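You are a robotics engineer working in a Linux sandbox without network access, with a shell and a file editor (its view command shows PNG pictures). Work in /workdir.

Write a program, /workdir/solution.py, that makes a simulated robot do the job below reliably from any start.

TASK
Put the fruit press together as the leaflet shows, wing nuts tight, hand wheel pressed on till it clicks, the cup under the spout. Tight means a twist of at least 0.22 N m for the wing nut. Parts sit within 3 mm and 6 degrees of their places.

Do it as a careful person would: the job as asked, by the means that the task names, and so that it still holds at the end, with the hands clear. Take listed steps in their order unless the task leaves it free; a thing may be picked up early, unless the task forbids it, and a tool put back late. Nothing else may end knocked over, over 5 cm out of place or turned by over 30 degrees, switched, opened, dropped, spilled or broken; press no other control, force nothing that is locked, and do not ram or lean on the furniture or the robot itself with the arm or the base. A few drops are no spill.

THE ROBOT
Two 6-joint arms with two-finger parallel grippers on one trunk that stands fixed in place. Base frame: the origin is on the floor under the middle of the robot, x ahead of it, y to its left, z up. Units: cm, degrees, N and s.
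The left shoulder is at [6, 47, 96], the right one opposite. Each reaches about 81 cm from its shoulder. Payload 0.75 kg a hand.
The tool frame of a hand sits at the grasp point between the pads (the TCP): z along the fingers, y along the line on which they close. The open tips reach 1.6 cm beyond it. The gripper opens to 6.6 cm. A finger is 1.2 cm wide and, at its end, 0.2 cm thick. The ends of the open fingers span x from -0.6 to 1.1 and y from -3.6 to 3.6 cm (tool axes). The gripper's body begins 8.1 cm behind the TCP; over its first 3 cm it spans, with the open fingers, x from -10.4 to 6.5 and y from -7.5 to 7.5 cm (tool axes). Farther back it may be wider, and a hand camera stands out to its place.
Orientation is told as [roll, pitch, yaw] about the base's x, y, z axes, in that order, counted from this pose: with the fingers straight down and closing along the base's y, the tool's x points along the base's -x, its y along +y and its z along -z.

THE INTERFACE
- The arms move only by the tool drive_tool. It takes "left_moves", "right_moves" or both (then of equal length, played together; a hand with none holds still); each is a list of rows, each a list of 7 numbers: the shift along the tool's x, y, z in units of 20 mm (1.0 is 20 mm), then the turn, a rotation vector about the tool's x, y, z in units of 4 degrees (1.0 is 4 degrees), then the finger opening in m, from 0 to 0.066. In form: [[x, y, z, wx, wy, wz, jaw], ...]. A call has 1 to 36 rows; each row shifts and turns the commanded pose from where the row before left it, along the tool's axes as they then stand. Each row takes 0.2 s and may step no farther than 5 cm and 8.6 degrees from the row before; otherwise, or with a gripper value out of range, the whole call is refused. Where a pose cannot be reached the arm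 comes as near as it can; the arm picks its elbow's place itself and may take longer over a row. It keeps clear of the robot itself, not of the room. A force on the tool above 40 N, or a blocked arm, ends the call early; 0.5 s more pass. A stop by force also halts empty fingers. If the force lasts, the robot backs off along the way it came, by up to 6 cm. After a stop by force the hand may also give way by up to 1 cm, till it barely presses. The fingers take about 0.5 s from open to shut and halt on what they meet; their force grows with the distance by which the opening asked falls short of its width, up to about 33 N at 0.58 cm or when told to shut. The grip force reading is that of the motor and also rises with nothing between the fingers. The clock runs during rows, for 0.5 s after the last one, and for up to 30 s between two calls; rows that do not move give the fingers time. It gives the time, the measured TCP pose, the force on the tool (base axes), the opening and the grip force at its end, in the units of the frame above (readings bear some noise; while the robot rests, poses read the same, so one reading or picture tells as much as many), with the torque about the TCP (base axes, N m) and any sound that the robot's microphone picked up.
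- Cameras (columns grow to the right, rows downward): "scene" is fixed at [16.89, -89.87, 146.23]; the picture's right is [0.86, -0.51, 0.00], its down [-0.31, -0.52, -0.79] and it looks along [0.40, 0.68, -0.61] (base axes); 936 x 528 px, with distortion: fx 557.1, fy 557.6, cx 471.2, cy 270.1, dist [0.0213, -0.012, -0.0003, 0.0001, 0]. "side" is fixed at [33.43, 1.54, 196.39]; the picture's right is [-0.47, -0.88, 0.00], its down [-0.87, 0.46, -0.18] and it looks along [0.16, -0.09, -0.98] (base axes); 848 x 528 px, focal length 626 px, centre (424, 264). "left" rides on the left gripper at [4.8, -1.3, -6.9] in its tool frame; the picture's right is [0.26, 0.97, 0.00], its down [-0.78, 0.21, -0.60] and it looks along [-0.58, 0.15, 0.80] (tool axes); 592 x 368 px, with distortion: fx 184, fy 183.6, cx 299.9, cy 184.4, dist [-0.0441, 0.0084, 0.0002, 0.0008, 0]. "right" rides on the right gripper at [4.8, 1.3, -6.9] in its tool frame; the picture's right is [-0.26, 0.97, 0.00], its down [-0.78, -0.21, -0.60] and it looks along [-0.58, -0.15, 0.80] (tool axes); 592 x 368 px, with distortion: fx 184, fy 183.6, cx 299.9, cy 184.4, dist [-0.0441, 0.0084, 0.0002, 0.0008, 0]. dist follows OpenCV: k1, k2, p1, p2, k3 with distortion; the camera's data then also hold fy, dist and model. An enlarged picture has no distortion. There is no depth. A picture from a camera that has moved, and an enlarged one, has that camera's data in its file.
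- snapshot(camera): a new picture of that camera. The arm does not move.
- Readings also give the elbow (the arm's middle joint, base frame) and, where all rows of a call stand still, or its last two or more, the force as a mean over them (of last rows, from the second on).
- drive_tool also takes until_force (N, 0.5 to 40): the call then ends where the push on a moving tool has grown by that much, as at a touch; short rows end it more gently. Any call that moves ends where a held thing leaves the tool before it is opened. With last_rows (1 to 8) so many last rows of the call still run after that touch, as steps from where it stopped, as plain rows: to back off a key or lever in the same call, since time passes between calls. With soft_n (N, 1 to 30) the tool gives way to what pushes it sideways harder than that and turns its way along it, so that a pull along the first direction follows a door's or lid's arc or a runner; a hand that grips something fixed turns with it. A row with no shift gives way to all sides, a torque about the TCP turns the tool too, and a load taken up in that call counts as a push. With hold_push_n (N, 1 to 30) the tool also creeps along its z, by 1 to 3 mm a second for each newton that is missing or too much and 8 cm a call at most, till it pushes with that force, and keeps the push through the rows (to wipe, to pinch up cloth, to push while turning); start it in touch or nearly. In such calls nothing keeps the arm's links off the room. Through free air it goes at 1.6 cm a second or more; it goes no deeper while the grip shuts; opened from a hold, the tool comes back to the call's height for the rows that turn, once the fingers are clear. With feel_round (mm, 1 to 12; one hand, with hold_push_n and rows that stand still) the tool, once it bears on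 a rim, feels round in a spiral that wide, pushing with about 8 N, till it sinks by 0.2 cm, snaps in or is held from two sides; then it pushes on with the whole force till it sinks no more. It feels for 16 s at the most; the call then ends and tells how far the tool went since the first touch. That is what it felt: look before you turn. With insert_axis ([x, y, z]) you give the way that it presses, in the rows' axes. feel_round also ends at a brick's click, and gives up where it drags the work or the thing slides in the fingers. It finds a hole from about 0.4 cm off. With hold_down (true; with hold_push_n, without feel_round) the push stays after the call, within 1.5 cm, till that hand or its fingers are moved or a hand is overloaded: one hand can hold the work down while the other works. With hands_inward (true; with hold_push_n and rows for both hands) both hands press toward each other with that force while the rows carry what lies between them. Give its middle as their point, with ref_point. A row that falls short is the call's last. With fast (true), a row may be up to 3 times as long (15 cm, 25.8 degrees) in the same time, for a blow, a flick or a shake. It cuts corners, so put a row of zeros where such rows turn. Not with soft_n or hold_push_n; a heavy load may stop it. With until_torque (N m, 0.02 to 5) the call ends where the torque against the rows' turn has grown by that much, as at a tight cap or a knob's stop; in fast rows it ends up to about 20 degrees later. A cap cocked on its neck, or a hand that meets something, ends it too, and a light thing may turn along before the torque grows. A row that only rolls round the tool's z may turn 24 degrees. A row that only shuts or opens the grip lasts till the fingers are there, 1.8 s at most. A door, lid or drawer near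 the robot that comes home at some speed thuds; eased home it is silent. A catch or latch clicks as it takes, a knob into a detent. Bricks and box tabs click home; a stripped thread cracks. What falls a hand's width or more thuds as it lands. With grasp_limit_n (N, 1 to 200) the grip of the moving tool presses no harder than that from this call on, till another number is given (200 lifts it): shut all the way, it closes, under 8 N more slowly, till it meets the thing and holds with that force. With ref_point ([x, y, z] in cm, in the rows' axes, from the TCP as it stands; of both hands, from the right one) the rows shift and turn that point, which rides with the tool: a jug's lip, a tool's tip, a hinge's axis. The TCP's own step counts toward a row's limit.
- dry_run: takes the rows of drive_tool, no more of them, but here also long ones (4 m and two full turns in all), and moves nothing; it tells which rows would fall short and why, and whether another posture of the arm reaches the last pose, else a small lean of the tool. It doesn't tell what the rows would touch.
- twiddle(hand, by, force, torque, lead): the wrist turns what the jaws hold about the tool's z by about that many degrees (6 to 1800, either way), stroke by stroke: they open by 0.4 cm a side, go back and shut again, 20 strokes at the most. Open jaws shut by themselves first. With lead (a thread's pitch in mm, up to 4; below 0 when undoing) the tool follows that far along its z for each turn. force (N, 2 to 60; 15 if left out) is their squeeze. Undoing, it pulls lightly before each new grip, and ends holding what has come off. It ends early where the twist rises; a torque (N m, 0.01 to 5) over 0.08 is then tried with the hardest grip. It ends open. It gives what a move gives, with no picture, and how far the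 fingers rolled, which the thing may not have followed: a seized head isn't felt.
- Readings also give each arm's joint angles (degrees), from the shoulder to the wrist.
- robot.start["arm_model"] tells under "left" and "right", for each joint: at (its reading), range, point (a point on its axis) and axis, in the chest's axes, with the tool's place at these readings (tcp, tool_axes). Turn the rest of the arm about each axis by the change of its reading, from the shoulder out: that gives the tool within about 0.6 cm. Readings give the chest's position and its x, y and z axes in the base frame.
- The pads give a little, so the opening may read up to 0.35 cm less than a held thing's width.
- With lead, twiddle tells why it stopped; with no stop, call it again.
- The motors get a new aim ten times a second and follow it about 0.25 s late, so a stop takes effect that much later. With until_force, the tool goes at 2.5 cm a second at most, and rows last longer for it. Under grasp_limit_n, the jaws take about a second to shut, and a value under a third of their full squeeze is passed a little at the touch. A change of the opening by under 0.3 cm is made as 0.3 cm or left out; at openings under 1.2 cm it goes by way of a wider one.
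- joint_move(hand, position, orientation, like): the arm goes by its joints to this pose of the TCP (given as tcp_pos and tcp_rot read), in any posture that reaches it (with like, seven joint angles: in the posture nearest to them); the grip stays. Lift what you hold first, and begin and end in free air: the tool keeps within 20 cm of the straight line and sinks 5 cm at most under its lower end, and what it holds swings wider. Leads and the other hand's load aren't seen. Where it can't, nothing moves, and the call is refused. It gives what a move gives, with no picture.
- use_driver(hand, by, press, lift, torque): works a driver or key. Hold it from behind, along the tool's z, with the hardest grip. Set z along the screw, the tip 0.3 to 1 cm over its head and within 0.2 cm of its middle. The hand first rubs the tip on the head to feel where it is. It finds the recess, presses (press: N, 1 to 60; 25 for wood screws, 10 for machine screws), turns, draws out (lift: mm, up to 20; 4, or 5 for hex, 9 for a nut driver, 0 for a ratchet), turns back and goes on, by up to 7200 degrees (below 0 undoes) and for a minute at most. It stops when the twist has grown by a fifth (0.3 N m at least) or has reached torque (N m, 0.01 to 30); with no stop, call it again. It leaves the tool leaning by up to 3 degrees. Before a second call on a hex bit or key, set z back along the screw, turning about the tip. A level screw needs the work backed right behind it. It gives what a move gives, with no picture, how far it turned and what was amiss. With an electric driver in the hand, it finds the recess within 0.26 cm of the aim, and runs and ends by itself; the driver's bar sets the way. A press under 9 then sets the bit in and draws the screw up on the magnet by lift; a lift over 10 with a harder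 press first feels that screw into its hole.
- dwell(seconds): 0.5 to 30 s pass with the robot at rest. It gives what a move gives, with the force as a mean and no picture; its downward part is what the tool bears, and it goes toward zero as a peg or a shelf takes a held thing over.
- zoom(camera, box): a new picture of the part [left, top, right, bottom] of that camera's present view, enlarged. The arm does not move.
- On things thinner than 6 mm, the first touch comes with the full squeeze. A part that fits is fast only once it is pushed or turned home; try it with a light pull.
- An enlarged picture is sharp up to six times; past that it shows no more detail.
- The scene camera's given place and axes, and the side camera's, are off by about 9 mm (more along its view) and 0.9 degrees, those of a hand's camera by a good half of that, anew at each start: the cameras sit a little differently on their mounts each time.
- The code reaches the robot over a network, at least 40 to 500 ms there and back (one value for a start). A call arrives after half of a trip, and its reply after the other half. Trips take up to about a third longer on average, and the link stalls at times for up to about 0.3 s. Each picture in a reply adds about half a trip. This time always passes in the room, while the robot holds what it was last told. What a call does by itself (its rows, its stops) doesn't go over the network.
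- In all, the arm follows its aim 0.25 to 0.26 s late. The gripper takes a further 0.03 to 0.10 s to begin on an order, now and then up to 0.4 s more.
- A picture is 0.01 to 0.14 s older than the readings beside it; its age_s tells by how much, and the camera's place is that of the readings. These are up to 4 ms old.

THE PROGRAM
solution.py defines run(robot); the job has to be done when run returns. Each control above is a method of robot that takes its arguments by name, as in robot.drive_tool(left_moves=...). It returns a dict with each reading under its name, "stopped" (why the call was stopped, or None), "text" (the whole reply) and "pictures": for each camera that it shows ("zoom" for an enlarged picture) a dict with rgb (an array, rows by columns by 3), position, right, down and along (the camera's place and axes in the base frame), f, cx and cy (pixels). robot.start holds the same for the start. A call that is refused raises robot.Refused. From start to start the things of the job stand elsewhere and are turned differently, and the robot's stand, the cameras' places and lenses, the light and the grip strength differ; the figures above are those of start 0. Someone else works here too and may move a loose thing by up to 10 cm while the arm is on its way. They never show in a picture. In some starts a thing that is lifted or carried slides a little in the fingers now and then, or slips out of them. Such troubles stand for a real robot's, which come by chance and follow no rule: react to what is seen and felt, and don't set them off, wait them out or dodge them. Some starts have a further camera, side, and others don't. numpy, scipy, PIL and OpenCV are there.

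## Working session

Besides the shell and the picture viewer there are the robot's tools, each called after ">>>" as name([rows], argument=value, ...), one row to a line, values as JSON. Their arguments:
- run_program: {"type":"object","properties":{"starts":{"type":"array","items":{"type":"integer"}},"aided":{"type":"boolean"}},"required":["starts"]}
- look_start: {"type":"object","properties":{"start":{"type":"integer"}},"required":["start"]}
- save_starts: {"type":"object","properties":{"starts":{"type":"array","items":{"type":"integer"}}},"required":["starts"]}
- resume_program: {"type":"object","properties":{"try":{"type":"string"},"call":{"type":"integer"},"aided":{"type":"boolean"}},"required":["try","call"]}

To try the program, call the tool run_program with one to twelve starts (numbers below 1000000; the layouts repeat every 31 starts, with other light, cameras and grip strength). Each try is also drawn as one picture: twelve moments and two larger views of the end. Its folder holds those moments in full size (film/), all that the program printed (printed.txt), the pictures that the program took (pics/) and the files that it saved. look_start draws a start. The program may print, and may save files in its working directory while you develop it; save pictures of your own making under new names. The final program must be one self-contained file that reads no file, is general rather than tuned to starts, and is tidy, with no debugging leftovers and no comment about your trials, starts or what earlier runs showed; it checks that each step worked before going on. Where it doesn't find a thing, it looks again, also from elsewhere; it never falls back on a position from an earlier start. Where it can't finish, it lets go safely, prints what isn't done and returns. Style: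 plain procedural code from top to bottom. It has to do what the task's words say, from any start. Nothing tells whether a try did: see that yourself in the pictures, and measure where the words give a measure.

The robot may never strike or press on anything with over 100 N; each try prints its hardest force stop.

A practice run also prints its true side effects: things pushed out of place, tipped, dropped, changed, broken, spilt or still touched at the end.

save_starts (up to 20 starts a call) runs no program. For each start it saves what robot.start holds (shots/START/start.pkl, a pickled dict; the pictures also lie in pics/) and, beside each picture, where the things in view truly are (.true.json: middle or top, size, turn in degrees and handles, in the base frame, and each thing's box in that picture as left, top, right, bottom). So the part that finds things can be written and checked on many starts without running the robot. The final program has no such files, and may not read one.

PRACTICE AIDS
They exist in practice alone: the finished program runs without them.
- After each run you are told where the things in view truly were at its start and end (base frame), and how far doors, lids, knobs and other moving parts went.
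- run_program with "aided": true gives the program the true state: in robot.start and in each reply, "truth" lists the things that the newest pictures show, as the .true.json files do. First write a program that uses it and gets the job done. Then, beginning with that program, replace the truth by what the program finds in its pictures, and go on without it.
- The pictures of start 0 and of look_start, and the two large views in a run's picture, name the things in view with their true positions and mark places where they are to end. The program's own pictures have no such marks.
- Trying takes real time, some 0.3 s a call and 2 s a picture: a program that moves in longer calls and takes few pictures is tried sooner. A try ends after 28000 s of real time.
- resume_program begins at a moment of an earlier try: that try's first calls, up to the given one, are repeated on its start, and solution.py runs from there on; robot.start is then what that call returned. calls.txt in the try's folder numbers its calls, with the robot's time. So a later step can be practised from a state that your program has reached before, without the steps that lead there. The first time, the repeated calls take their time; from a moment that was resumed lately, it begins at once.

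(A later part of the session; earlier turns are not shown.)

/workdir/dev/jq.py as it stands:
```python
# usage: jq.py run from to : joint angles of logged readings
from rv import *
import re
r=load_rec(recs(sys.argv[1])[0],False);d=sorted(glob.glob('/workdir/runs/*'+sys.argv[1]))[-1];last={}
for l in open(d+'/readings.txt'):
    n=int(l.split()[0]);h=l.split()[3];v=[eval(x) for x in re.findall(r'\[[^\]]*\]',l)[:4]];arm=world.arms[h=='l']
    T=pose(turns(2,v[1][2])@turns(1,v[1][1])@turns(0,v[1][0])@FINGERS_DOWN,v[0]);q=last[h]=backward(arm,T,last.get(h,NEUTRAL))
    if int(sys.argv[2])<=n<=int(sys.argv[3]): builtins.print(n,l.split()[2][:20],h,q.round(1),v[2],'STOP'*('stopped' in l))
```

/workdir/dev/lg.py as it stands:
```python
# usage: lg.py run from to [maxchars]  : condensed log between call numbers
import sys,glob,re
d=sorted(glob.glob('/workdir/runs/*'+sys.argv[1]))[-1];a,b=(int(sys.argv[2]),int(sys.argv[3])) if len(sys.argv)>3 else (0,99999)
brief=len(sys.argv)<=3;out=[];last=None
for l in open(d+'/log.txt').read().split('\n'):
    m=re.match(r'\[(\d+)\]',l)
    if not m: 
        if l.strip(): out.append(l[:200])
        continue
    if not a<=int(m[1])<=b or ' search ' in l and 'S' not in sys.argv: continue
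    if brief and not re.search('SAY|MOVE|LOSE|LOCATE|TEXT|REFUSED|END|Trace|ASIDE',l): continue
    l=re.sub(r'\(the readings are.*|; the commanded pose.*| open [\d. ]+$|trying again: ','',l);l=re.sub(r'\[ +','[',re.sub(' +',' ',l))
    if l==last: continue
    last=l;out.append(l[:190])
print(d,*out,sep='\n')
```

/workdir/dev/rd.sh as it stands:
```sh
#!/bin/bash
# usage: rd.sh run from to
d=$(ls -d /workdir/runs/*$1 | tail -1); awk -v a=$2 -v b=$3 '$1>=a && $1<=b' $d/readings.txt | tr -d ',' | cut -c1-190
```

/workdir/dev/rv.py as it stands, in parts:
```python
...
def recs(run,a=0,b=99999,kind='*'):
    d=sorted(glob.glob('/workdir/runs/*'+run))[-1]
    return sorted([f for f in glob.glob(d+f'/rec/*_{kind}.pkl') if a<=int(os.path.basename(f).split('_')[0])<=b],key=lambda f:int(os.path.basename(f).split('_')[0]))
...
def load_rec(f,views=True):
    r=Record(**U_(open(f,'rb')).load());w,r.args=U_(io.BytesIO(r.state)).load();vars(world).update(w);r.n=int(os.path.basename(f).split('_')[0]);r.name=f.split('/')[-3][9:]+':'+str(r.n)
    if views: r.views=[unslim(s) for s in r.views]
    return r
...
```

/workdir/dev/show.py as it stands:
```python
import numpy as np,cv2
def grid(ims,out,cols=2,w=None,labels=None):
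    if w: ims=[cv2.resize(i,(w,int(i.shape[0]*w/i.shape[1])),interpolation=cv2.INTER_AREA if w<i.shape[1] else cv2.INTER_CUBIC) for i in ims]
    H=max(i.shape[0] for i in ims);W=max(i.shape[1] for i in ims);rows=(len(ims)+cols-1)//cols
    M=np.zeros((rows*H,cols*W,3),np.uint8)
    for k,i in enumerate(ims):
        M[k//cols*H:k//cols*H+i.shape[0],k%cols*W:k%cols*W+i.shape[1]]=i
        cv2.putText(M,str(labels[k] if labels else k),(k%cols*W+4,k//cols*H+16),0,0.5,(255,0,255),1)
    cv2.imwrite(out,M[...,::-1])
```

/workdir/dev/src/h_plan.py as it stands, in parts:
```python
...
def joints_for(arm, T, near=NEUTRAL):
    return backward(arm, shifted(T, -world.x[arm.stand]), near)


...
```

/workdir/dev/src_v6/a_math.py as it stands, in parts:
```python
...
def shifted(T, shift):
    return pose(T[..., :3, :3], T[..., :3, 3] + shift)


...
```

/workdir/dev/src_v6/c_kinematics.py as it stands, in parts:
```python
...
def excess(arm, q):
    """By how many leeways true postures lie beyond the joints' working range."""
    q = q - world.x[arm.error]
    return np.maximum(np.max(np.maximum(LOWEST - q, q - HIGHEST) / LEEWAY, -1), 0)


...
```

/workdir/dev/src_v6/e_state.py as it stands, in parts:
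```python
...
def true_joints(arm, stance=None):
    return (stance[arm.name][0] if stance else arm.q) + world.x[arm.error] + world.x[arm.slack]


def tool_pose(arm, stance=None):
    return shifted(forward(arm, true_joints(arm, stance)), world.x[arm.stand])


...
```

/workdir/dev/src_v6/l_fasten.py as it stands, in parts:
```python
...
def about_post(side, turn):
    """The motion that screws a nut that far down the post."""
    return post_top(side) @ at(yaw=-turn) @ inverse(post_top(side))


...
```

```bash
cd /workdir/dev; python lg.py 051_start76 | tail -32; python lg.py 051_start85 | tail; python lg.py 051_start81 | tail -22
```

```text
[273] LOSE stave [44.77 -43.36 74.79]
[273] SAY the fingers missed the stave
[280] LOCATE stave True [44.46 -41.17 74.5 ]
[280] MOVE stave right 0 cost 3.1 [47.6 -32.08] direct idx 0
[322] MOVE stave right 42 cost 1.9 [42.87 12.5 ] direct idx 1
[369] MOVE stave right 74 cost 4.0 [44.23 17.52] direct idx 0
[435] MOVE stave left 74w cost 7.3 [48.32 32.58] direct idx 12
[473] MOVE stave left 58^ cost 3.3 [46.96 27.56] direct idx 0
[538] MOVE stave left 58w cost 7.9 [45.6 22.54] direct idx 12
[577] MOVE stave right 90w cost 12.7 [44.5 -41.07] direct idx 37
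[580] TEXT drive_tool stopped in row 15 (right hand): the force on the tool passed its limit at 46 N 
[580] SAY the arm met something on its way
[585] MOVE stave right 90w cost 12.7 [44.54 -41.11] direct idx 37
[597] TEXT drive_tool stopped in row 6 (right hand): the force on the tool passed its limit at 48 N 
[597] SAY the arm met something on its way
[599] MOVE stave right 90w cost 11.7 [43.79 -41.68] direct idx 37
[610] TEXT drive_tool stopped in row 9 (right hand): the force on the tool passed its limit at 40 N 
[610] SAY the arm met something on its way
[612] MOVE stave right 90w cost 14.2 [42.96 -41.36] direct idx 37
[623] TEXT drive_tool stopped in row 9 (right hand): the force on the tool passed its limit at 40 N 
[623] SAY the arm met something on its way
[625] MOVE stave right 90w cost 12.8 [44.49 -42.17] direct idx 37
[636] TEXT drive_tool stopped in row 9 (right hand): the force on the tool passed its limit at 45 N 
[636] SAY the arm met something on its way
[641] MOVE stave right 90w cost 12.9 [43.62 -41.61] direct idx 37
[652] TEXT drive_tool stopped in row 9 (right hand): the force on the tool passed its limit at 42 N 
[652] SAY the arm met something on its way
[657] MOVE stave right 90w cost 14.1 [42.73 -41.33] direct idx 37
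[669] TEXT drive_tool stopped in row 9 (right hand): the force on the tool passed its limit at 45 N 
[669] SAY the arm met something on its way
[669] SAY giving up: the stave could not be put in its place; not done: the staves, the hoop, the left sleeve, the right sleeve, the yoke, the left wing nut, the right wing nut, the hand whe
[672] END real 3754 cpu 1659
[73] LOSE strainer [72.8 31.34 92.36]
[73] SAY the strainer slipped out of the fingers
[78] LOCATE strainer True [79.13 30.24 73.99]
[78] SAY no arm can bring the strainer to its place
[80] SAY no arm can bring the strainer to its place
[82] SAY no arm can bring the strainer to its place
[84] SAY no arm can bring the strainer to its place
[86] SAY no arm can bring the strainer to its place
[86] SAY giving up: the strainer could not be put in its place; not done: the strainer, the staves, the hoop, the left sleeve, the right sleeve, the yoke, the left wing nut, the right wing n
[88] END real 683 cpu 135
[53] MOVE strainer left 0 cost 13.4 [44.73 35.41] relay [44.05 12. ] idx 11
[81] MOVE strainer right 58^ cost 9.3 [44.03 12.03] direct idx 2
[120] MOVE stave left 74w cost 29.5 [56.73 38.99] direct idx 111
[175] LOSE yoke [74.58 12.79 74.03]
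[183] LOCATE yoke True [81.03 19.86 74.06]
[183] MOVE stave right 66w cost 29.9 [58.95 -44.41] direct idx 107
[242] SAY the stave sits askew
[244] SAY no arm can bring the stave to its place
[248] SAY the stave sits askew
[250] SAY no arm can bring the stave to its place
[254] SAY the stave sits askew
[256] SAY no arm can bring the stave to its place
[260] SAY the stave sits askew
[262] SAY no arm can bring the stave to its place
[266] SAY the stave sits askew
[268] SAY no arm can bring the stave to its place
[272] SAY the stave sits askew
[274] SAY no arm can bring the stave to its place
[278] SAY the stave sits askew
[280] SAY no arm can bring the stave to its place
[280] SAY giving up: the stave could not be put in its place; not done: the staves, the hoop, the left sleeve, the right sleeve, the yoke, the left wing nut, the right wing nut, the hand whe
[283] END real 1181 cpu 186
```

```bash
cd /workdir/dev; python lg.py 051_start76 235 285; ./rd.sh 051_start76 255 274; python lg.py 051_start85 47 80; ./rd.sh 051_start85 55 74
```

```text
/workdir/runs/051_start76
[239] seat look True scene right doubt [-0.02 -0.04 0.01] err[-0.03 -0.01 0.17] tilt 0/0
[242] peck True [-0.04 0.05 -1.43]
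[244] lower True [-0.16 -0.04 -0.18] [5.2, 2.4, 9.9]
[251] inspect stave [5.35 -1.71 5.56] lean 0.6 err[0.01 -0.03 -0.04] tilt 0/1
[251] == CHECKPOINT 6 install real 1190 cpu 211 mem 339
[255] misfit scene stave 161 q0.05 s0.1 [-0. 0. 0. -0.01 -0.01 0.01]
[255] misfit right stave 192 q0.29 s2.0 [-0.04 0.01 -0.03 0.07 0.05 -0.05]
[255] inspect stave [-2.04 -21.96 0.7 ] lean 0.5 err[0.04 0.21 -0.1 ] tilt 0/1
[255] MOVE stave right 0 cost 2.8 [45.62 -43.02] direct idx 1
[259] misfit right stave 159 q0.43 s3.5 [-0.51 -0.7 -0.13 0.37 2.91 0.58]
[263] misfit right stave 155 q0.35 s1.4 [0.1 0. 0.03 0.93 -0.26 0.03]
[273] LOSE stave [44.77 -43.36 74.79]
[273] SAY the fingers missed the stave
[280] LOCATE stave True [44.46 -41.17 74.5 ]
[280] MOVE stave right 0 cost 3.1 [47.6 -32.08] direct idx 0
256 491.9 set_jaws<grasp<carry<install<fill_pockets r [54.44 -12.81 93.06] [0.3 10.8 -105.2] F [-8.2 -5.3 -2.0] [0.09 -0.01 0.01] 2.39 
257 496.4 sweep<travel<near<grasp<carry<install r [46.25 -43.24 87.94] [2.1 0.3 -82.3] F [1.2 0.4 2.5] [-0.09 0.04 -0.02] 2.39 
258 497.3 rest<near<grasp<carry<install r [46.09 -43.29 87.93] [1.7 0.3 -82.2] F [-1.1 -0.4 -1.4] [0.07 -0.1 0.01] 2.39 
260 499.6 glide<grasp<carry<install<fill_pockets r [45.23 -43.09 86.82] [1.8 1.0 -97.2] F [0.9 -0.4 2.6] [-0.06 0.05 0.08] 2.39 
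261 501.9 run_up<settle<grasp<carry<install r [45.26 -43.26 86.1] [1.6 0.8 -97.1] F [0.0 0.0 2.1] [0.03 0.07 0.01] 2.39 
262 504.3 run_up<settle<grasp<carry<install r [45.05 -43.22 85.84] [1.3 0.5 -97.4] F [-0.1 0.2 2.6] [0.02 0.1 0.02] 2.39 
264 506.1 glide<grasp<carry<install<fill_pockets r [45.0 -43.34 84.09] [-0.1 1.0 -97.1] F [-4.8 0.5 5.2] [-0.03 0.05 -0.05] 2.36 
265 508.4 run_up<settle<grasp<carry<install r [45.24 -43.37 83.49] [0.2 1.1 -97.2] F [-2.2 0.0 8.2] [0.0 -0.06 0.01] 2.36 
266 510.8 run_up<settle<grasp<carry<install r [45.03 -43.46 82.89] [-0.1 1.0 -97.4] F [1.0 1.0 3.5] [-0.04 0.03 -0.04] 2.36 
267 513.1 run_up<settle<grasp<carry<install r [45.3 -43.75 83.31] [0.7 0.7 -97.3] F [-2.2 0.1 7.4] [0.03 -0.06 0.01] 2.36 
268 515.5 run_up<settle<grasp<carry<install r [45.03 -43.56 82.91] [-0.4 0.6 -97.4] F [-0.4 -0.6 3.8] [-0.03 0.0 -0.02] 2.36 
269 517.9 run_up<settle<grasp<carry<install r [45.2 -43.67 83.28] [0.4 0.7 -97.5] F [-0.3 -0.1 7.1] [0.01 -0.02 0.0] 2.36 
270 519.0 set_jaws<grasp<carry<install<fill_pockets r [45.15 -43.6 83.12] [0.2 0.9 -97.3] F [-0.1 -0.7 0.6] [0.04 0.04 0.03] 0.0 
271 520.2 set_jaws<grasp<carry<install<fill_pockets r [45.14 -43.65 83.11] [0.2 0.7 -97.3] F [-0.8 0.3 1.1] [-0.02 0.07 0.01] 2.39 
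272 522.8 glide<run_back<grasp<carry<install r [44.99 -43.69 87.22] [-0.6 0.5 -97.3] F [-0.5 -0.7 -2.9] [0.02 -0.04 0.01] 2.39 
273 523.8 rest<run_back<grasp<carry<install r [44.99 -43.69 87.23] [-0.6 0.5 -97.3] F [-2.3 -0.5 0.0] [-0.02 0.07 -0.01] 2.39 
/workdir/runs/051_start85
[48] MOVE strainer left 42 cost 2.2 [65.02 31.92] direct idx 29
[52] misfit left strainer 249 q0.05 s1.6 [0.35 0.06 0.28 0.07 -0.71 0.27]
[52] misfit left strainer 249 q0.06 s1.5 [0.68 0.39 0.07 0.07 -0.7 0.01]
[53] misfit scene strainer 273 q0.08 s2.3 [-1.13 0.15 0.03 0.02 -0.18 0. ]
[53] misfit scene strainer 273 q0.08 s1.6 [-1.13 0.18 0.03 0.07 -0.18 0. ]
[53] LOSE strainer [65.02 31.93 73.99]
[53] SAY the strainer is not where it was
[59] misfit left strainer 253 q0.37 s4.5 [0.11 0.26 0.02 0.23 -0.51 -3.41]
[59] LOCATE strainer True [74.33 30.32 74. ]
[59] MOVE strainer left 42 cost 1.6 [74.33 30.32] direct idx 29
[69] held 1.48 [-0.07 -0.04 -0.03 0.03 -0.28 -0.04]
[71] misfit left strainer 225 q0.18 s1.7 [-0.03 -0.01 -0.25 -0.43 0.04 0.04]
[73] TEXT drive_tool stopped in row 6 (left hand): the held thing left the tool
[73] LOSE strainer [72.8 31.34 92.36]
[73] SAY the strainer slipped out of the fingers
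[78] LOCATE strainer True [79.13 30.24 73.99]
[78] SAY no arm can bring the strainer to its place
[80] SAY no arm can bring the strainer to its place
60 115.3 set_jaws<grasp<carry<install<run l [65.2 35.35 80.86] [1.1 -42.4 -72.8] F [-6.7 0.4 0.5] [0.01 -0.11 0.0] 3.6 
61 120.6 sweep<travel<near<grasp<carry<install l [71.3 29.64 80.94] [-3.2 -42.9 5.6] F [0.8 -0.4 1.2] [0.05 0.06 -0.03] 3.6 
62 121.6 rest<near<grasp<carry<install l [71.28 29.7 80.98] [-3.0 -42.8 5.6] F [-4.7 1.4 -0.8] [-0.04 -0.09 -0.02] 3.6 
64 123.4 glide<grasp<carry<install<run l [71.74 30.04 79.99] [-3.7 -41.8 12.4] F [-8.2 2.9 2.2] [-0.04 -0.09 -0.02] 3.6 
65 125.8 run_up<settle<grasp<carry<install l [72.11 30.11 79.54] [-4.1 -42.0 12.8] F [-10.5 2.7 1.5] [-0.02 -0.06 -0.04] 3.6 
67 127.5 glide<grasp<carry<install<run l [73.4 30.32 78.05] [-3.8 -41.9 11.4] F [-9.7 2.7 2.5] [-0.02 -0.1 0.0] 3.6 
68 129.9 run_up<settle<grasp<carry<install l [74.03 30.35 77.41] [-4.0 -42.0 11.2] F [-10.0 2.9 2.3] [-0.01 -0.05 0.01] 3.6 
69 131.1 set_jaws<grasp<carry<install<run l [74.04 30.39 77.41] [-3.9 -41.8 11.2] F [-5.1 1.7 0.0] [-0.05 -0.11 -0.01] 1.48 
70 133.3 draw_out<carry<install<run<main l [74.0 30.42 80.46] [-3.5 -41.6 10.6] F [11.3 -3.5 -5.6] [-0.02 -0.06 0.02] 1.46 
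72 134.9 glide<travel<near<deliver<carry<install l [73.88 30.45 81.13] [-2.9 -41.2 10.0] F [7.8 -3.3 -4.2] [-0.07 -0.09 0.0] 1.46 
73 137.1 sweep<travel<near<deliver<carry<install l [72.61 31.23 97.06] [-2.9 -42.3 10.6] F [1.0 0.4 0.5] [0.08 0.1 0.01] 0.0 stopped in row 6 (left hand): the held thing left the tool; the c
```

View /workdir/runs/051_start76/film.png

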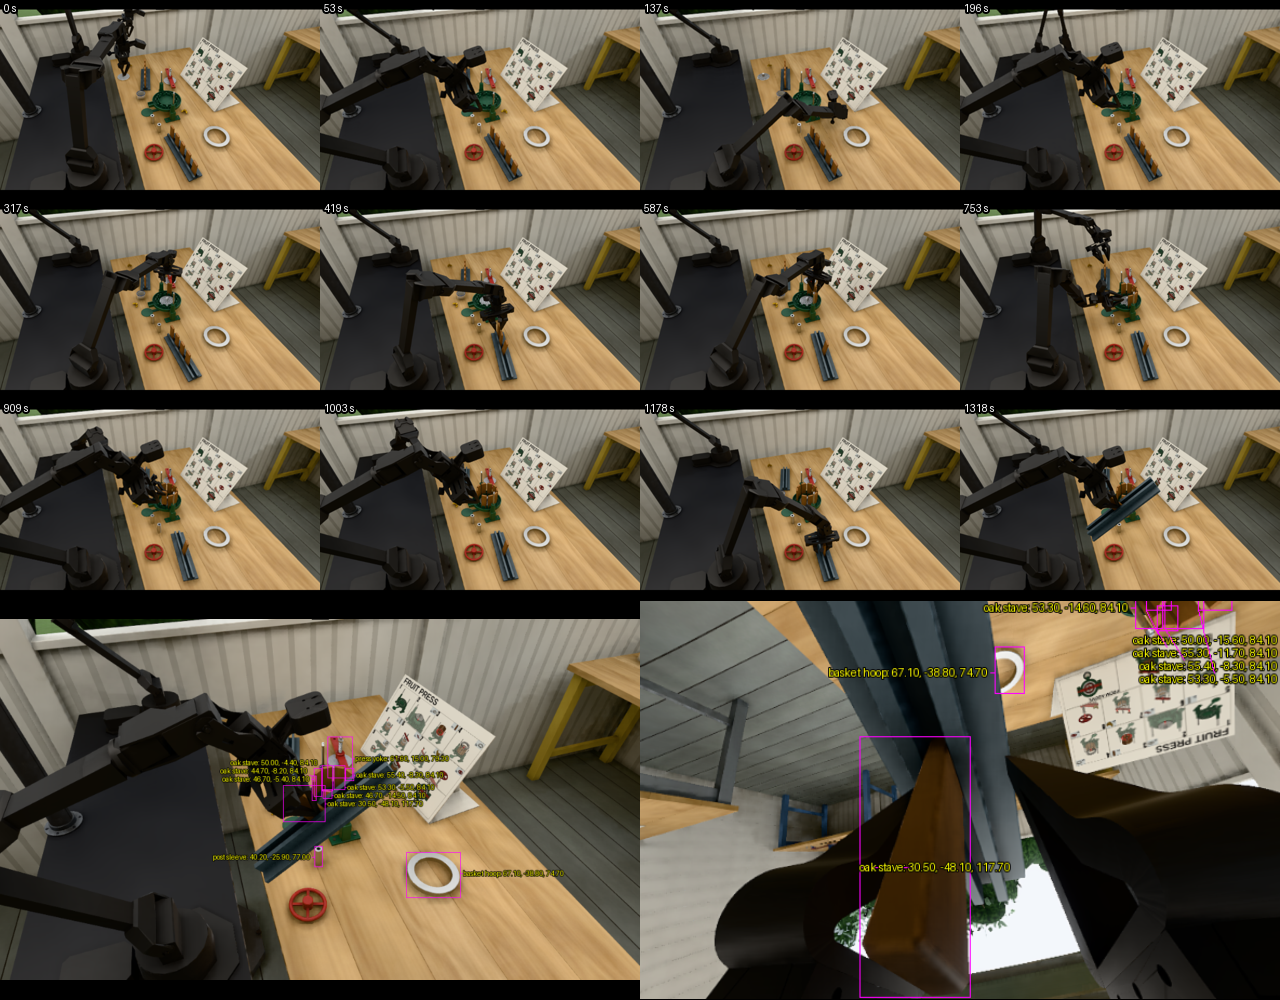

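```bash
cd /workdir/dev; python lg.py 051_start76 205 236; ./rd.sh 051_start76 208 228; python rv.py 051_start76 250 280 4 480; cat rv.py | head -50
```

```text
/workdir/runs/051_start76
[209] SAY the fingers did not get round the stave
[214] misfit scene base 34 q0.45 s0.3 [0. -0. -0. -0. -0. 0.]
[214] misfit scene stave 68 q0.41 s1.9 [0.17 0.01 -0.1 0.07 0.31 1.94]
[214] misfit right stave 117 q0.39 s2.1 [0.16 -0.02 -0.04 -0.04 -0.07 1.26]
[214] inspect stave [-1.6 -22.19 0.85] lean 0.5 err[-0.06 0.03 0.05] tilt 0/1
[214] MOVE stave right 12^ cost 1.8 [46.28 -37.83] direct idx 0
[226] held 0.87 [-0.24 -0.19 -0.06 0.39 -0.33 -0.08]
[233] seat look True right doubt [0.01 0.03 0.01] err[0.05 -0.08 -0.07] tilt 1/1
208 417.9 glide<run_back<grasp<carry<install r [46.41 -35.99 87.73] [-3.2 10.7 94.5] F [-0.9 -0.3 -3.9] [0.01 -0.06 0.01] 2.39 
209 418.8 rest<run_back<grasp<carry<install r [45.81 -36.03 86.92] [-1.4 10.6 94.7] F [0.5 -0.1 2.0] [0.03 -0.04 0.07] 2.39 
215 429.8 set_jaws<grasp<carry<install<fill_pockets r [45.03 -36.14 85.96] [0.9 10.7 94.9] F [-1.0 0.6 1.9] [-0.01 -0.1 0.07] 2.39 
216 431.1 glide<travel<near<grasp<carry<install r [43.87 -36.28 86.46] [4.3 10.7 95.5] F [-0.3 -0.3 -2.7] [-0.03 -0.11 -0.04] 2.39 
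217 432.2 sweep<travel<near<grasp<carry<install r [46.47 -35.9 87.58] [-3.6 10.8 95.0] F [2.6 1.0 -3.1] [0.0 0.09 0.03] 2.39 
218 433.2 rest<near<grasp<carry<install r [46.47 -35.91 87.6] [-3.6 10.9 94.9] F [-0.1 -0.9 -1.4] [0.01 -0.06 0.05] 2.39 
220 435.4 glide<grasp<carry<install<fill_pockets r [47.14 -35.98 86.68] [-4.1 8.8 80.1] F [1.0 -0.4 2.7] [0.03 0.04 -0.02] 2.39 
221 437.8 run_up<settle<grasp<carry<install r [47.15 -36.2 85.94] [-4.0 8.8 80.1] F [-0.1 0.0 2.2] [0.03 0.07 0.01] 2.39 
222 440.1 run_up<settle<grasp<carry<install r [47.06 -36.19 85.75] [-3.9 9.2 80.5] F [1.1 0.8 2.9] [-0.02 0.1 0.01] 2.39 
224 441.7 glide<grasp<carry<install<fill_pockets r [46.95 -36.74 83.96] [-3.4 9.5 79.8] F [1.1 1.1 2.9] [0.03 0.11 0.01] 2.39 
225 444.1 run_up<settle<grasp<carry<install r [46.93 -37.0 83.02] [-3.1 9.3 80.0] F [0.4 1.1 2.2] [0.02 0.09 0.0] 2.39 
226 445.3 set_jaws<grasp<carry<install<fill_pockets r [46.83 -37.1 82.98] [-2.9 9.6 80.0] F [-0.3 1.1 0.1] [0.03 -0.11 0.03] 0.87 
227 447.4 draw_out<carry<install<fill_pockets<run r [46.67 -37.17 86.06] [-2.3 10.0 79.7] F [0.3 -1.1 -3.9] [0.02 -0.11 -0.04] 0.87 
# recorded looks: load_rec(path) restores the world before the look; usage: rv.py run from to [cols w] -> pics/tmp.jpg
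from harness import *
from show import grid
import io
DEV.log=open('/dev/null','w');DEV.bad=False
def recs(run,a=0,b=99999,kind='*'):
    d=sorted(glob.glob('/workdir/runs/*'+run))[-1]
    return sorted([f for f in glob.glob(d+f'/rec/*_{kind}.pkl') if a<=int(os.path.basename(f).split('_')[0])<=b],key=lambda f:int(os.path.basename(f).split('_')[0]))
def unslim(s):
    cam=next(c for c in world.cameras if c.name==s.camera);rgb=cv2.imdecode(s.png,1)
    v=G['_mv'](cam,dict(rgb=rgb,f=1,cx=0,cy=0));v.lens,v.stance,v.rgb,v.things,v.n=s.lens,s.stance,rgb,[],0;return v
def load_rec(f,views=True):
    r=Record(**U_(open(f,'rb')).load());w,r.args=U_(io.BytesIO(r.state)).load();vars(world).update(w);r.n=int(os.path.basename(f).split('_')[0]);r.name=f.split('/')[-3][9:]+':'+str(r.n)
    if views: r.views=[unslim(s) for s in r.views]
    return r
def dots(im,v,things,col):
    for t in things:
        P,D=visible_marks(t,v.camera,v.lens,v.stance,500)
        for u in project(v.lens,apply(inverse(place(v.camera,v.stance)),P)): cv2.circle(im,(int(u[0]*16),int(u[1]*16)),14,col,-1,cv2.LINE_AA,4)
if __name__=='__main__':
    ims=[];lab=[]
    for f in recs(sys.argv[1],int(sys.argv[2]),int(sys.argv[3])):
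        r=load_rec(f);x0=world.x
        for v in r.views:
            if os.environ.get('K') and v.camera.name not in os.environ['K'].split(','): continue
            im=v.rgb.copy();th=[r.args[0]] if r.args[0].kind else []
            if not os.environ.get('RAW') and f.endswith('look.pkl'):
                world.x=x0;dots(im,v,th,(255,0,255));world.x=r.after[0];dots(im,v,th,(0,255,0))
            ims.append(im);lab.append(f'{r.n} {v.camera.name} {r.stack[-2]} {r.result}')
    grid(ims[:12],'/workdir/pics/tmp.jpg',cols=int(sys.argv[4]) if len(sys.argv)>4 else 3,w=int(sys.argv[5]) if len(sys.argv)>5 else 500,labels=lab[:12])
```

View /workdir/pics/tmp.jpg

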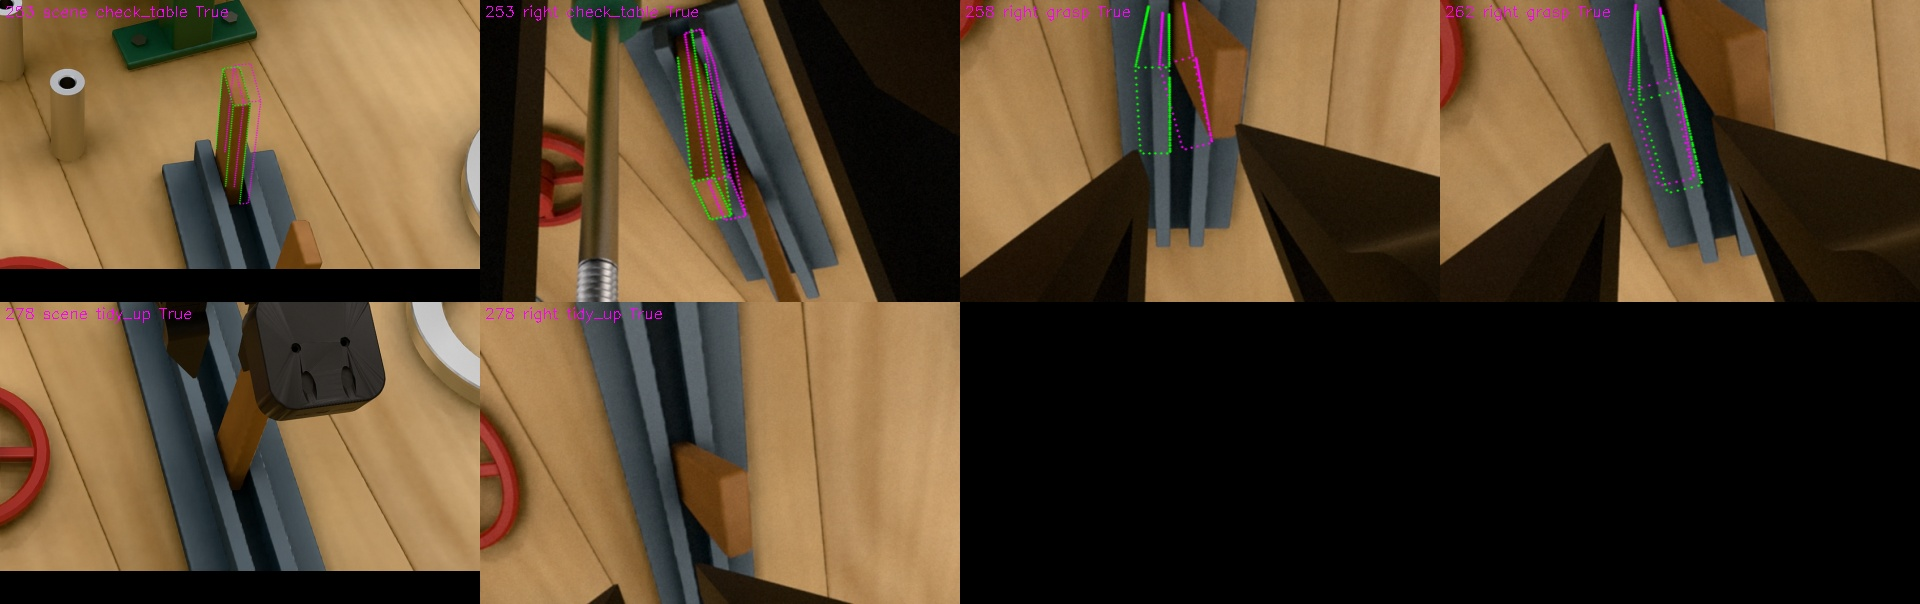

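```bash
cd /workdir/dev; python lg.py 051_start76 150 209; ./rd.sh 051_start76 196 208; python rv.py 051_start76 150 226 4 480
```

```text
/workdir/runs/051_start76
[150] inspect stave [3.38 4.61 5.54] lean 1.2 err[0.03 0.02 -0.06] tilt 0/1
[150] == CHECKPOINT 4 install real 946 cpu 175 mem 339
[152] MOVE stave right 33^ cost 4.2 [46.14 -48.2 ] direct idx 18
[159] misfit right stave 192 q0.41 s2.1 [0.01 0.02 -0.01 -0.34 0.01 -0.03]
[162] held 0.87 [-0.15 0.02 0.01 -0.22 -0.02 0.41]
[168] seat look True right doubt [-0.05 0.1 0.01] err[-0.11 -0.06 -0.33] tilt 4/5
[176] seat look True scene right side doubt [-0. -0.01 0.01] err[-0.13 0.05 0.02] tilt 3/4
[178] peck True [-0.05 -0.05 -1.56]
[180] lower True [-0.14 -0.13 -0.12] [1.3, 0.2, 6.0]
[187] misfit scene stave 43 q0.44 s2.4 [-0.19 -0. 0. -0.1 -0.22 -9.35]
[187] inspect stave [5.28 1.74 5.67] lean 0.4 err[-0.15 0.02 0.07] tilt 0/0
[187] == CHECKPOINT 5 install real 1035 cpu 188 mem 339
[191] misfit scene base 49 q0.40 s0.3 [0.01 0. -0. 0. -0. 0. ]
[191] misfit scene rack 350 q0.13 s0.5 [0.01 -0.01 0. -0. -0. 0. ]
[191] misfit side rack 335 q0.12 s0.3 [0. -0. 0. -0. -0. 0.]
[191] inspect rack [-3.28 -32.48 0.1 ] lean 0.5 
[193] misfit scene stave 192 q0.12 s3.5 [0.97 -0.42 0. 0.53 1.79 1.43]
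[193] misfit side stave 68 q0.15 s2.2 [0.6 -0.35 0. -0.09 0.11 -0.24]
[193] misfit scene stave 192 q0.15 s2.2 [0.95 -0.52 0. 0.18 0.53 8.47]
[193] misfit side stave 68 q0.45 s4.3 [1.25 2.14 -0.03 -1.32 0.66 -7.18]
[196] misfit right stave 135 q0.28 s1.8 [0.69 0.32 -0.1 -0.91 0.79 -5.43]
[196] inspect stave [-2.13 -22.37 0.72] lean 0.6 err[-0.59 -0.13 -0.08] tilt 0/1
[196] MOVE stave right 12^ cost 1.8 [45.09 -37.85] direct idx 0
[209] SAY the fingers did not get round the stave
197 397.6 set_jaws<grasp<carry<install<fill_pockets r [38.47 -33.94 92.32] [1.3 -18.3 0.0] F [-1.0 0.1 -0.1] [-0.05 0.07 0.0] 2.39 
198 401.5 sweep<travel<near<grasp<carry<install r [45.27 -36.04 87.37] [-0.9 10.9 97.2] F [-4.7 -1.4 0.4] [0.02 -0.1 -0.05] 2.39 
199 402.4 rest<near<grasp<carry<install r [45.34 -36.01 87.37] [-0.9 11.0 97.0] F [-1.8 -0.3 -0.6] [0.03 0.04 0.02] 2.39 
201 404.2 glide<grasp<carry<install<fill_pockets r [46.61 -36.01 86.53] [-3.9 11.0 95.1] F [0.4 0.7 3.0] [-0.01 0.05 0.0] 2.39 
202 406.6 run_up<settle<grasp<carry<install r [46.61 -36.19 85.88] [-3.6 10.8 94.9] F [0.6 0.9 2.2] [-0.02 0.07 -0.01] 2.39 
203 408.9 run_up<settle<grasp<carry<install r [46.34 -36.43 85.7] [-3.2 10.8 94.7] F [0.2 1.0 3.0] [0.02 0.09 -0.02] 2.39 
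205 410.5 glide<grasp<carry<install<fill_pockets r [47.3 -36.61 85.17] [-5.6 10.7 94.8] F [1.5 0.9 13.9] [0.0 -0.11 0.0] 2.39 
206 412.9 run_up<settle<grasp<carry<install r [47.8 -36.65 85.02] [-7.0 10.7 94.7] F [3.0 1.7 22.1] [-0.02 -0.16 -0.01] 2.39 
207 415.3 run_up<settle<grasp<carry<install r [47.66 -36.69 85.03] [-6.7 10.4 94.5] F [1.3 0.7 32.7] [-0.02 -0.3 -0.02] 2.43 
208 417.9 glide<run_back<grasp<carry<install r [46.41 -35.99 87.73] [-3.2 10.7 94.5] F [-0.9 -0.3 -3.9] [0.01 -0.06 0.01] 2.39 
```

View /workdir/pics/tmp.jpg

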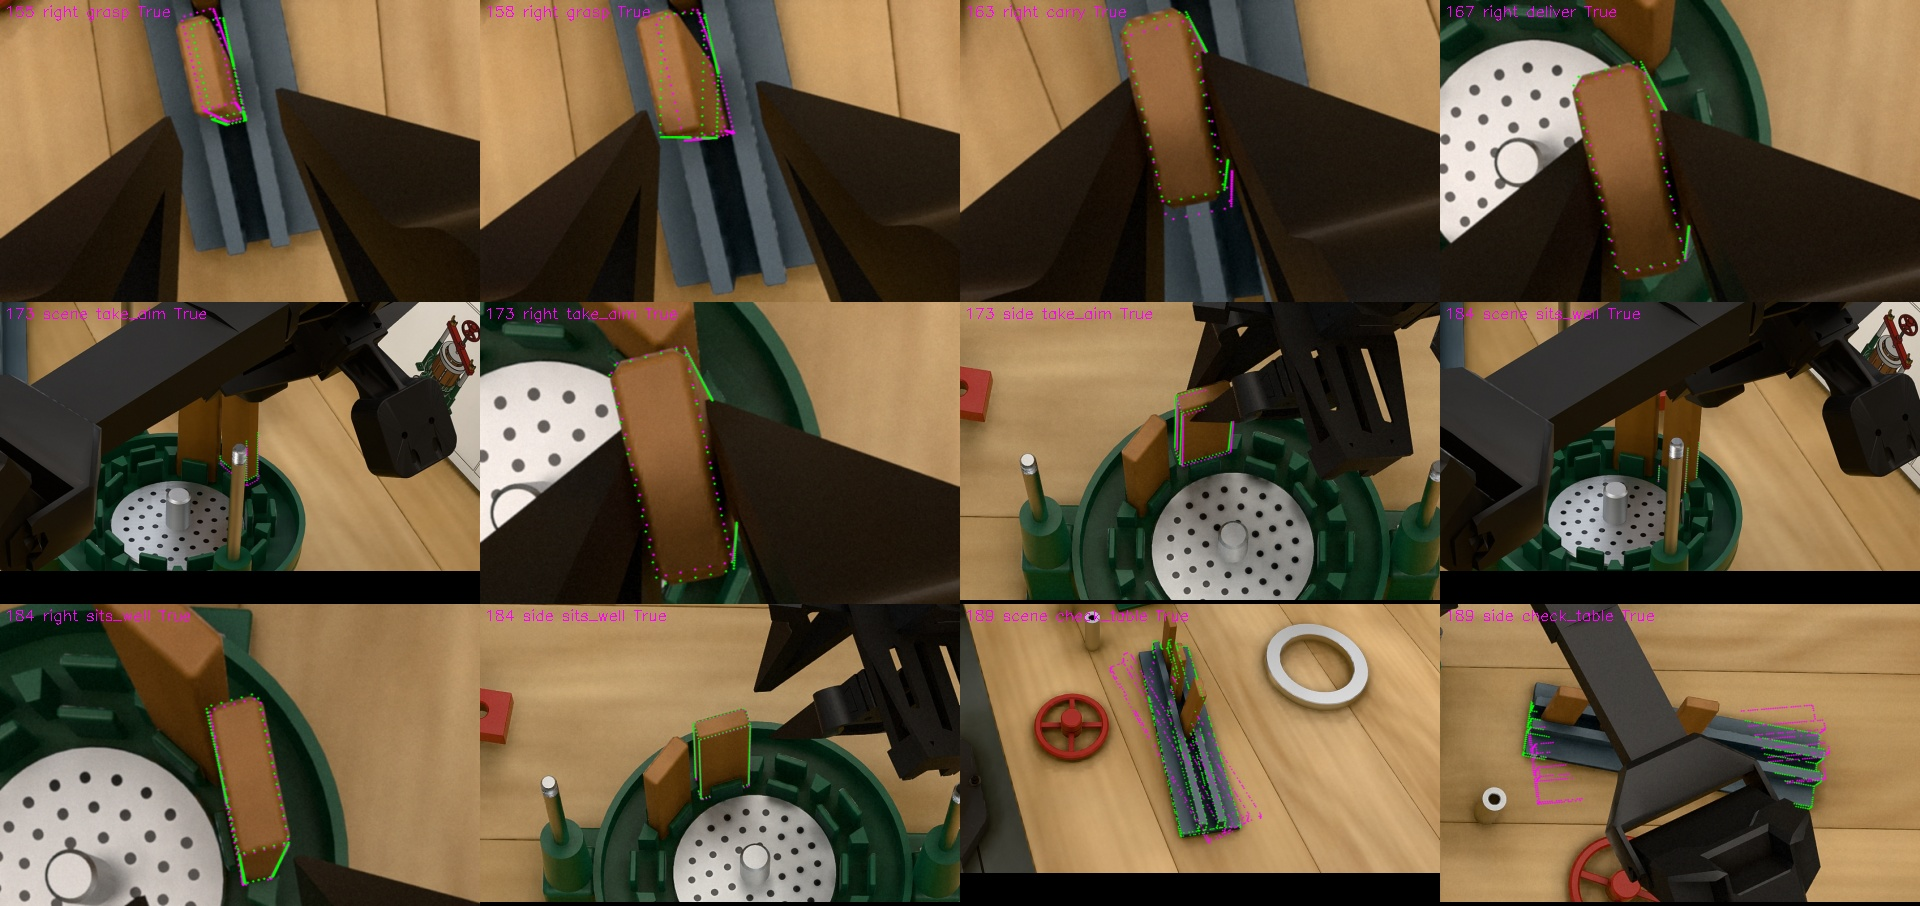

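```bash
cd /workdir/dev; ./rd.sh 051_start76 153 168; for r in ../runs/051*; do echo "$r $(grep -c 'inspect rack' $r/log.txt) $(grep -c 'misfit [a-z]* stave' $r/log.txt)"; done
```

```text
153 328.6 set_jaws<grasp<carry<install<fill_pockets r [52.1 -6.89 92.57] [-1.5 -22.1 55.2] F [5.3 4.9 0.4] [-0.03 0.0 -0.01] 2.39 
154 335.1 sweep<travel<near<grasp<carry<install r [47.0 -51.22 87.63] [2.4 32.0 -82.7] F [0.9 0.0 2.2] [-0.03 0.1 -0.01] 2.39 
155 336.1 rest<near<grasp<carry<install r [47.13 -51.28 87.58] [2.7 31.7 -82.7] F [3.2 -1.4 -0.2] [0.04 0.07 -0.01] 2.39 
157 338.1 glide<grasp<carry<install<fill_pockets r [47.13 -50.98 85.62] [0.3 33.3 -84.6] F [0.6 -0.3 1.1] [-0.03 0.1 0.01] 2.39 
158 340.5 run_up<settle<grasp<carry<install r [47.08 -50.59 84.98] [0.7 33.2 -84.6] F [-0.3 0.1 2.0] [0.0 0.1 0.05] 2.39 
160 342.1 glide<grasp<carry<install<fill_pockets r [46.49 -49.61 83.44] [-1.9 33.0 -99.7] F [5.3 -1.8 -2.0] [-0.04 0.01 0.11] 2.39 
161 344.5 run_up<settle<grasp<carry<install r [46.38 -49.09 82.79] [-1.7 32.9 -99.5] F [0.2 -0.1 1.7] [0.03 0.07 0.05] 2.39 
162 345.7 set_jaws<grasp<carry<install<fill_pockets r [46.35 -48.99 82.82] [-1.9 33.0 -99.5] F [-2.1 1.7 -0.2] [0.02 -0.17 -0.06] 0.87 
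163 347.8 draw_out<carry<install<fill_pockets<run r [46.28 -49.01 86.1] [-2.8 33.0 -99.9] F [0.3 0.4 -4.0] [-0.02 -0.1 -0.04] 0.87 
165 349.2 glide<travel<near<deliver<carry<install r [46.17 -49.04 87.15] [-3.8 33.0 -100.2] F [-0.7 0.6 -4.1] [0.01 -0.1 -0.04] 0.87 
166 353.6 sweep<travel<near<deliver<carry<install r [54.61 -10.42 92.6] [6.7 32.5 -67.9] F [1.9 0.6 2.0] [-0.07 0.08 0.02] 0.87 
167 354.6 rest<near<deliver<carry<install r [54.64 -10.45 92.55] [6.7 32.4 -67.9] F [3.7 0.7 -0.7] [-0.07 0.08 0.05] 0.87 
../runs/051_start100 2 24
../runs/051_start103 3 4
../runs/051_start66 3 4
../runs/051_start73 3 1
../runs/051_start75 0 1
../runs/051_start76 4 26
../runs/051_start77 1 3
../runs/051_start78 4 17
../runs/051_start81 0 3
../runs/051_start83 2 12
../runs/051_start85 0 0
```

```bash
cd /workdir/dev; cat > t1.py <<'EOF'
from rv import *
r=load_rec(recs('051_start103',925,933)[-1],False);arm=world.arms[1]
print=builtins.print
print(arm.q,true_joints(arm))
T=tool_pose(arm);q=true_joints(arm)
for turn in np.linspace(0,66,12):
    q=joints_for(arm,shifted(about_post(1,turn)@T,-Z*0.6),q);print(round(turn),q,excess(arm,q))
EOF
python t1.py; python lg.py 051_start103 895 933 | grep MOVE;  python lg.py 051_start100 | head -40
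```

```text
[-48.39  32.6   71.64  49.18  60.98  96.59] [-47.59  32.84  71.19  47.74  63.2   96.36]
0 [-47.59  33.17  71.81  48.1   62.57  95.57] 0.0
6 [-46.74  30.25  76.83  48.33  56.27  98.86] 0.0
12 [-45.66  27.67  81.2   48.15  50.07 102.81] 0.0
18 [-44.35  25.41  84.96  47.32  43.98 107.64] 0.0
24 [-42.83  23.47  88.13  45.46  38.06 113.68] 0.0
30 [-41.11  21.87  90.7   41.98  32.41 121.49] 0.0
36 [-39.22  20.63  92.67  35.99  27.27 131.95] 0.0
42 [-37.18  19.77  94.03  26.28  23.02 146.21] 0.0
48 [-35.06  19.28  94.78  12.07  20.32 165.04] 0.0
54 [-32.9   19.2   94.91 174.94 -19.83   6.81] 2.130162245976436
60 [-30.75  19.51  94.41 159.17 -21.72  27.21] 0.0
66 [-28.67  20.21  93.3  147.68 -25.44  43.29] 0.0
[907] MOVE nut left 50w^ cost 7.0 [45.88 16.59] direct idx 9
/workdir/runs/051_start100
[54] MOVE strainer left 50 cost 2.2 [49.98 54.41] direct idx 29
[94] MOVE stave left 82w cost 16.4 [60.36 48.78] direct idx 1
[134] MOVE stave left 74w cost 12.4 [60.49 43.58] direct idx 25
[204] MOVE stave left 74 cost 16.8 [60.62 38.38] direct idx 35
[302] SAY the stave did not go in
[302] PUT ASIDE
[327] MOVE stave left 74 cost 16.8 [60.61 38.39] direct idx 35
[417] SAY the stave did not go in
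[417] PUT ASIDE
[456] MOVE stave left 74 cost 16.8 [60.65 38.37] direct idx 35
[549] SAY the stave did not go in
[549] PUT ASIDE
[591] MOVE stave left 74 cost 16.8 [60.68 38.37] direct idx 35
[673] SAY the stave did not go in
[673] PUT ASIDE
[722] MOVE stave left 74 cost 16.8 [60.7 38.38] direct idx 35
[821] SAY the stave did not go in
[821] PUT ASIDE
[921] SAY the stave did not go in
[921] PUT ASIDE
[935] MOVE stave left 74 cost 15.4 [71.91 44. ] direct idx 35
[1019] SAY the stave did not go in
[1019] SAY giving up: the stave could not be put in its place; not done: the staves, the hoop, the left sleeve, the right sleeve, the yoke, the left wing nut, the right wing nut, the hand wh
[1020] PUT ASIDE
[1035] END real 2890 cpu 201
```

```bash
cd /workdir/dev; python lg.py 051_start100 204 270; ./rd.sh 051_start100 228 250 | cut -c1-150; python jq.py 051_start100 234 240;  python rv.py 051_start100 225 262 4 480
```

```text
/workdir/runs/051_start100
[204] MOVE stave left 74 cost 16.8 [60.62 38.38] direct idx 35
[217] held 0.88 [-0. -0.01 0.07 -0.06 0.12 -0.21]
[223] seat look True left doubt [-0.18 0.07 -0.04] err[0.15 -0.07 -0.06] tilt 6/5
[229] seat look True scene left side doubt [0. 0.02 -0. ] err[0.04 0.03 0.01] tilt 6/7
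[234] peck False [-0.03 -0.06 -1.82]
[241] seat look True scene left side doubt [-0. -0.02 0. ] err[0.02 0.06 0.03] tilt 6/6
[244] seat look True right doubt [-0.01 -0. 0. ] err[0.03 0.05 -0.07] tilt 6/6
[250] peck True [-0.1 -0.17 -1.6 ]
[251] lower False [-0.23 0.01 -1.64] [-9.2, 5.6, 7.3]
[258] seat look True scene right left side doubt [-0.01 -0. 0. ] err[-0.02 0.07 -0.05] tilt 5/5
[267] peck False [0.08 0.13 -2.02]
230 428.3 run_up<settle<thread_in<deliver<carry<install l [66.0 10.53 90.38] [9.5 -76.6 -41.8] F [-5.6 5.2 2.8] [0.02 0.11 -0.04] 0.88 
231 430.9 run_up<settle<thread_in<deliver<carry<install l [66.08 10.73 90.46] [10.8 -76.6 -43.0] F [-5.8 3.2 2.4] [0.02 0.09 0.01] 0.88 
232 433.4 run_up<peck<thread_in<deliver<carry l [66.1 10.72 89.87] [11.2 -77.4 -43.5] F [-5.9 4.6 3.6] [0.22 0.12 0.06] 0.88 
233 435.8 run_up<peck<thread_in<deliver<carry l [65.93 10.71 89.92] [11.7 -77.2 -43.9] F [-6.2 4.8 5.4] [0.19 0.09 0.07] 0.88 
234 438.3 run_up<peck<thread_in<deliver<carry l [65.98 10.76 89.91] [10.5 -77.2 -42.5] F [-6.7 5.3 5.0] [0.14 0.08 0.02] 0.88 
235 439.3 draw_out<thread_in<deliver<carry<install l [65.93 10.67 90.65] [10.7 -77.1 -43.2] F [4.9 -3.9 -4.1] [0.05 0.12 0.0] 0.88 
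236 441.9 run_up<settle<thread_in<deliver<carry<install l [65.8 10.44 90.6] [10.0 -76.7 -42.7] F [-3.7 3.2 2.2] [0.04 0.11 -0.03] 0.88 
237 444.3 run_up<settle<thread_in<deliver<carry<install l [65.99 10.83 90.73] [9.0 -76.8 -41.1] F [-5.3 3.2 1.4] [0.06 0.07 0.0] 0.88 
238 445.4 rest<take_aim<thread_in<deliver<carry<install l [65.93 10.72 90.72] [10.3 -76.7 -42.8] F [-0.9 0.6 -0.3] [-0.03 -0.08 -0.01] 0.88 
242 450.3 sweep<travel<watch<take_aim<thread_in<deliver r [49.77 0.4 100.8] [34.7 -20.5 -23.1] F [-7.1 -7.1 -2.7] [-0.13 0.03 0.04] 6.6 
243 451.3 rest<watch<take_aim<thread_in<deliver<carry r [49.79 0.5 100.78] [34.7 -20.4 -23.2] F [-3.5 -2.2 -1.0] [0.02 -0.06 0.06] 6.6 
245 454.1 run_up<settle<thread_in<deliver<carry<install l [65.99 10.61 90.29] [9.6 -76.5 -42.3] F [-6.8 4.5 2.3] [0.09 0.11 -0.07] 0.88 
246 456.6 run_up<settle<thread_in<deliver<carry<install l [66.05 10.51 90.5] [9.2 -77.1 -42.0] F [-5.2 3.1 2.0] [0.07 0.11 0.01] 0.88 
247 459.0 run_up<settle<thread_in<deliver<carry<install l [65.96 10.76 90.38] [9.4 -76.5 -41.9] F [-6.1 3.5 1.9] [0.07 0.05 0.0] 0.88 
248 461.5 run_up<settle<thread_in<deliver<carry<install l [66.0 10.71 90.39] [8.4 -76.9 -41.0] F [-6.4 3.9 2.7] [0.08 0.08 0.04] 0.88 
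249 463.9 run_up<peck<thread_in<deliver<carry l [66.21 10.74 89.9] [8.5 -77.0 -41.0] F [-6.5 4.8 3.2] [0.12 0.09 0.03] 0.88 
250 466.4 run_up<peck<thread_in<deliver<carry l [66.13 10.85 89.72] [7.8 -76.8 -40.0] F [-6.4 5.4 4.0] [0.21 0.24 -0.02] 0.88 
234 run_up<peck<thread_i l [-30.9  47.8  77.8   2.1 -23.    0.7] [-6.7, 5.3, 5.0] 
235 draw_out<thread_in<d l [-30.8  46.9  77.8   3.6 -22.1  -0.6] [4.9, -3.9, -4.1] 
236 run_up<settle<thread l [-31.1  46.9  77.7   3.6 -21.5  -0.7] [-3.7, 3.2, 2.2] 
237 run_up<settle<thread l [-30.8  46.7  77.8   2.8 -21.5  -0.3] [-5.3, 3.2, 1.4] 
238 rest<take_aim<thread l [-30.8  46.7  77.8   3.8 -21.5  -0.8] [-0.9, 0.6, -0.3] 
```

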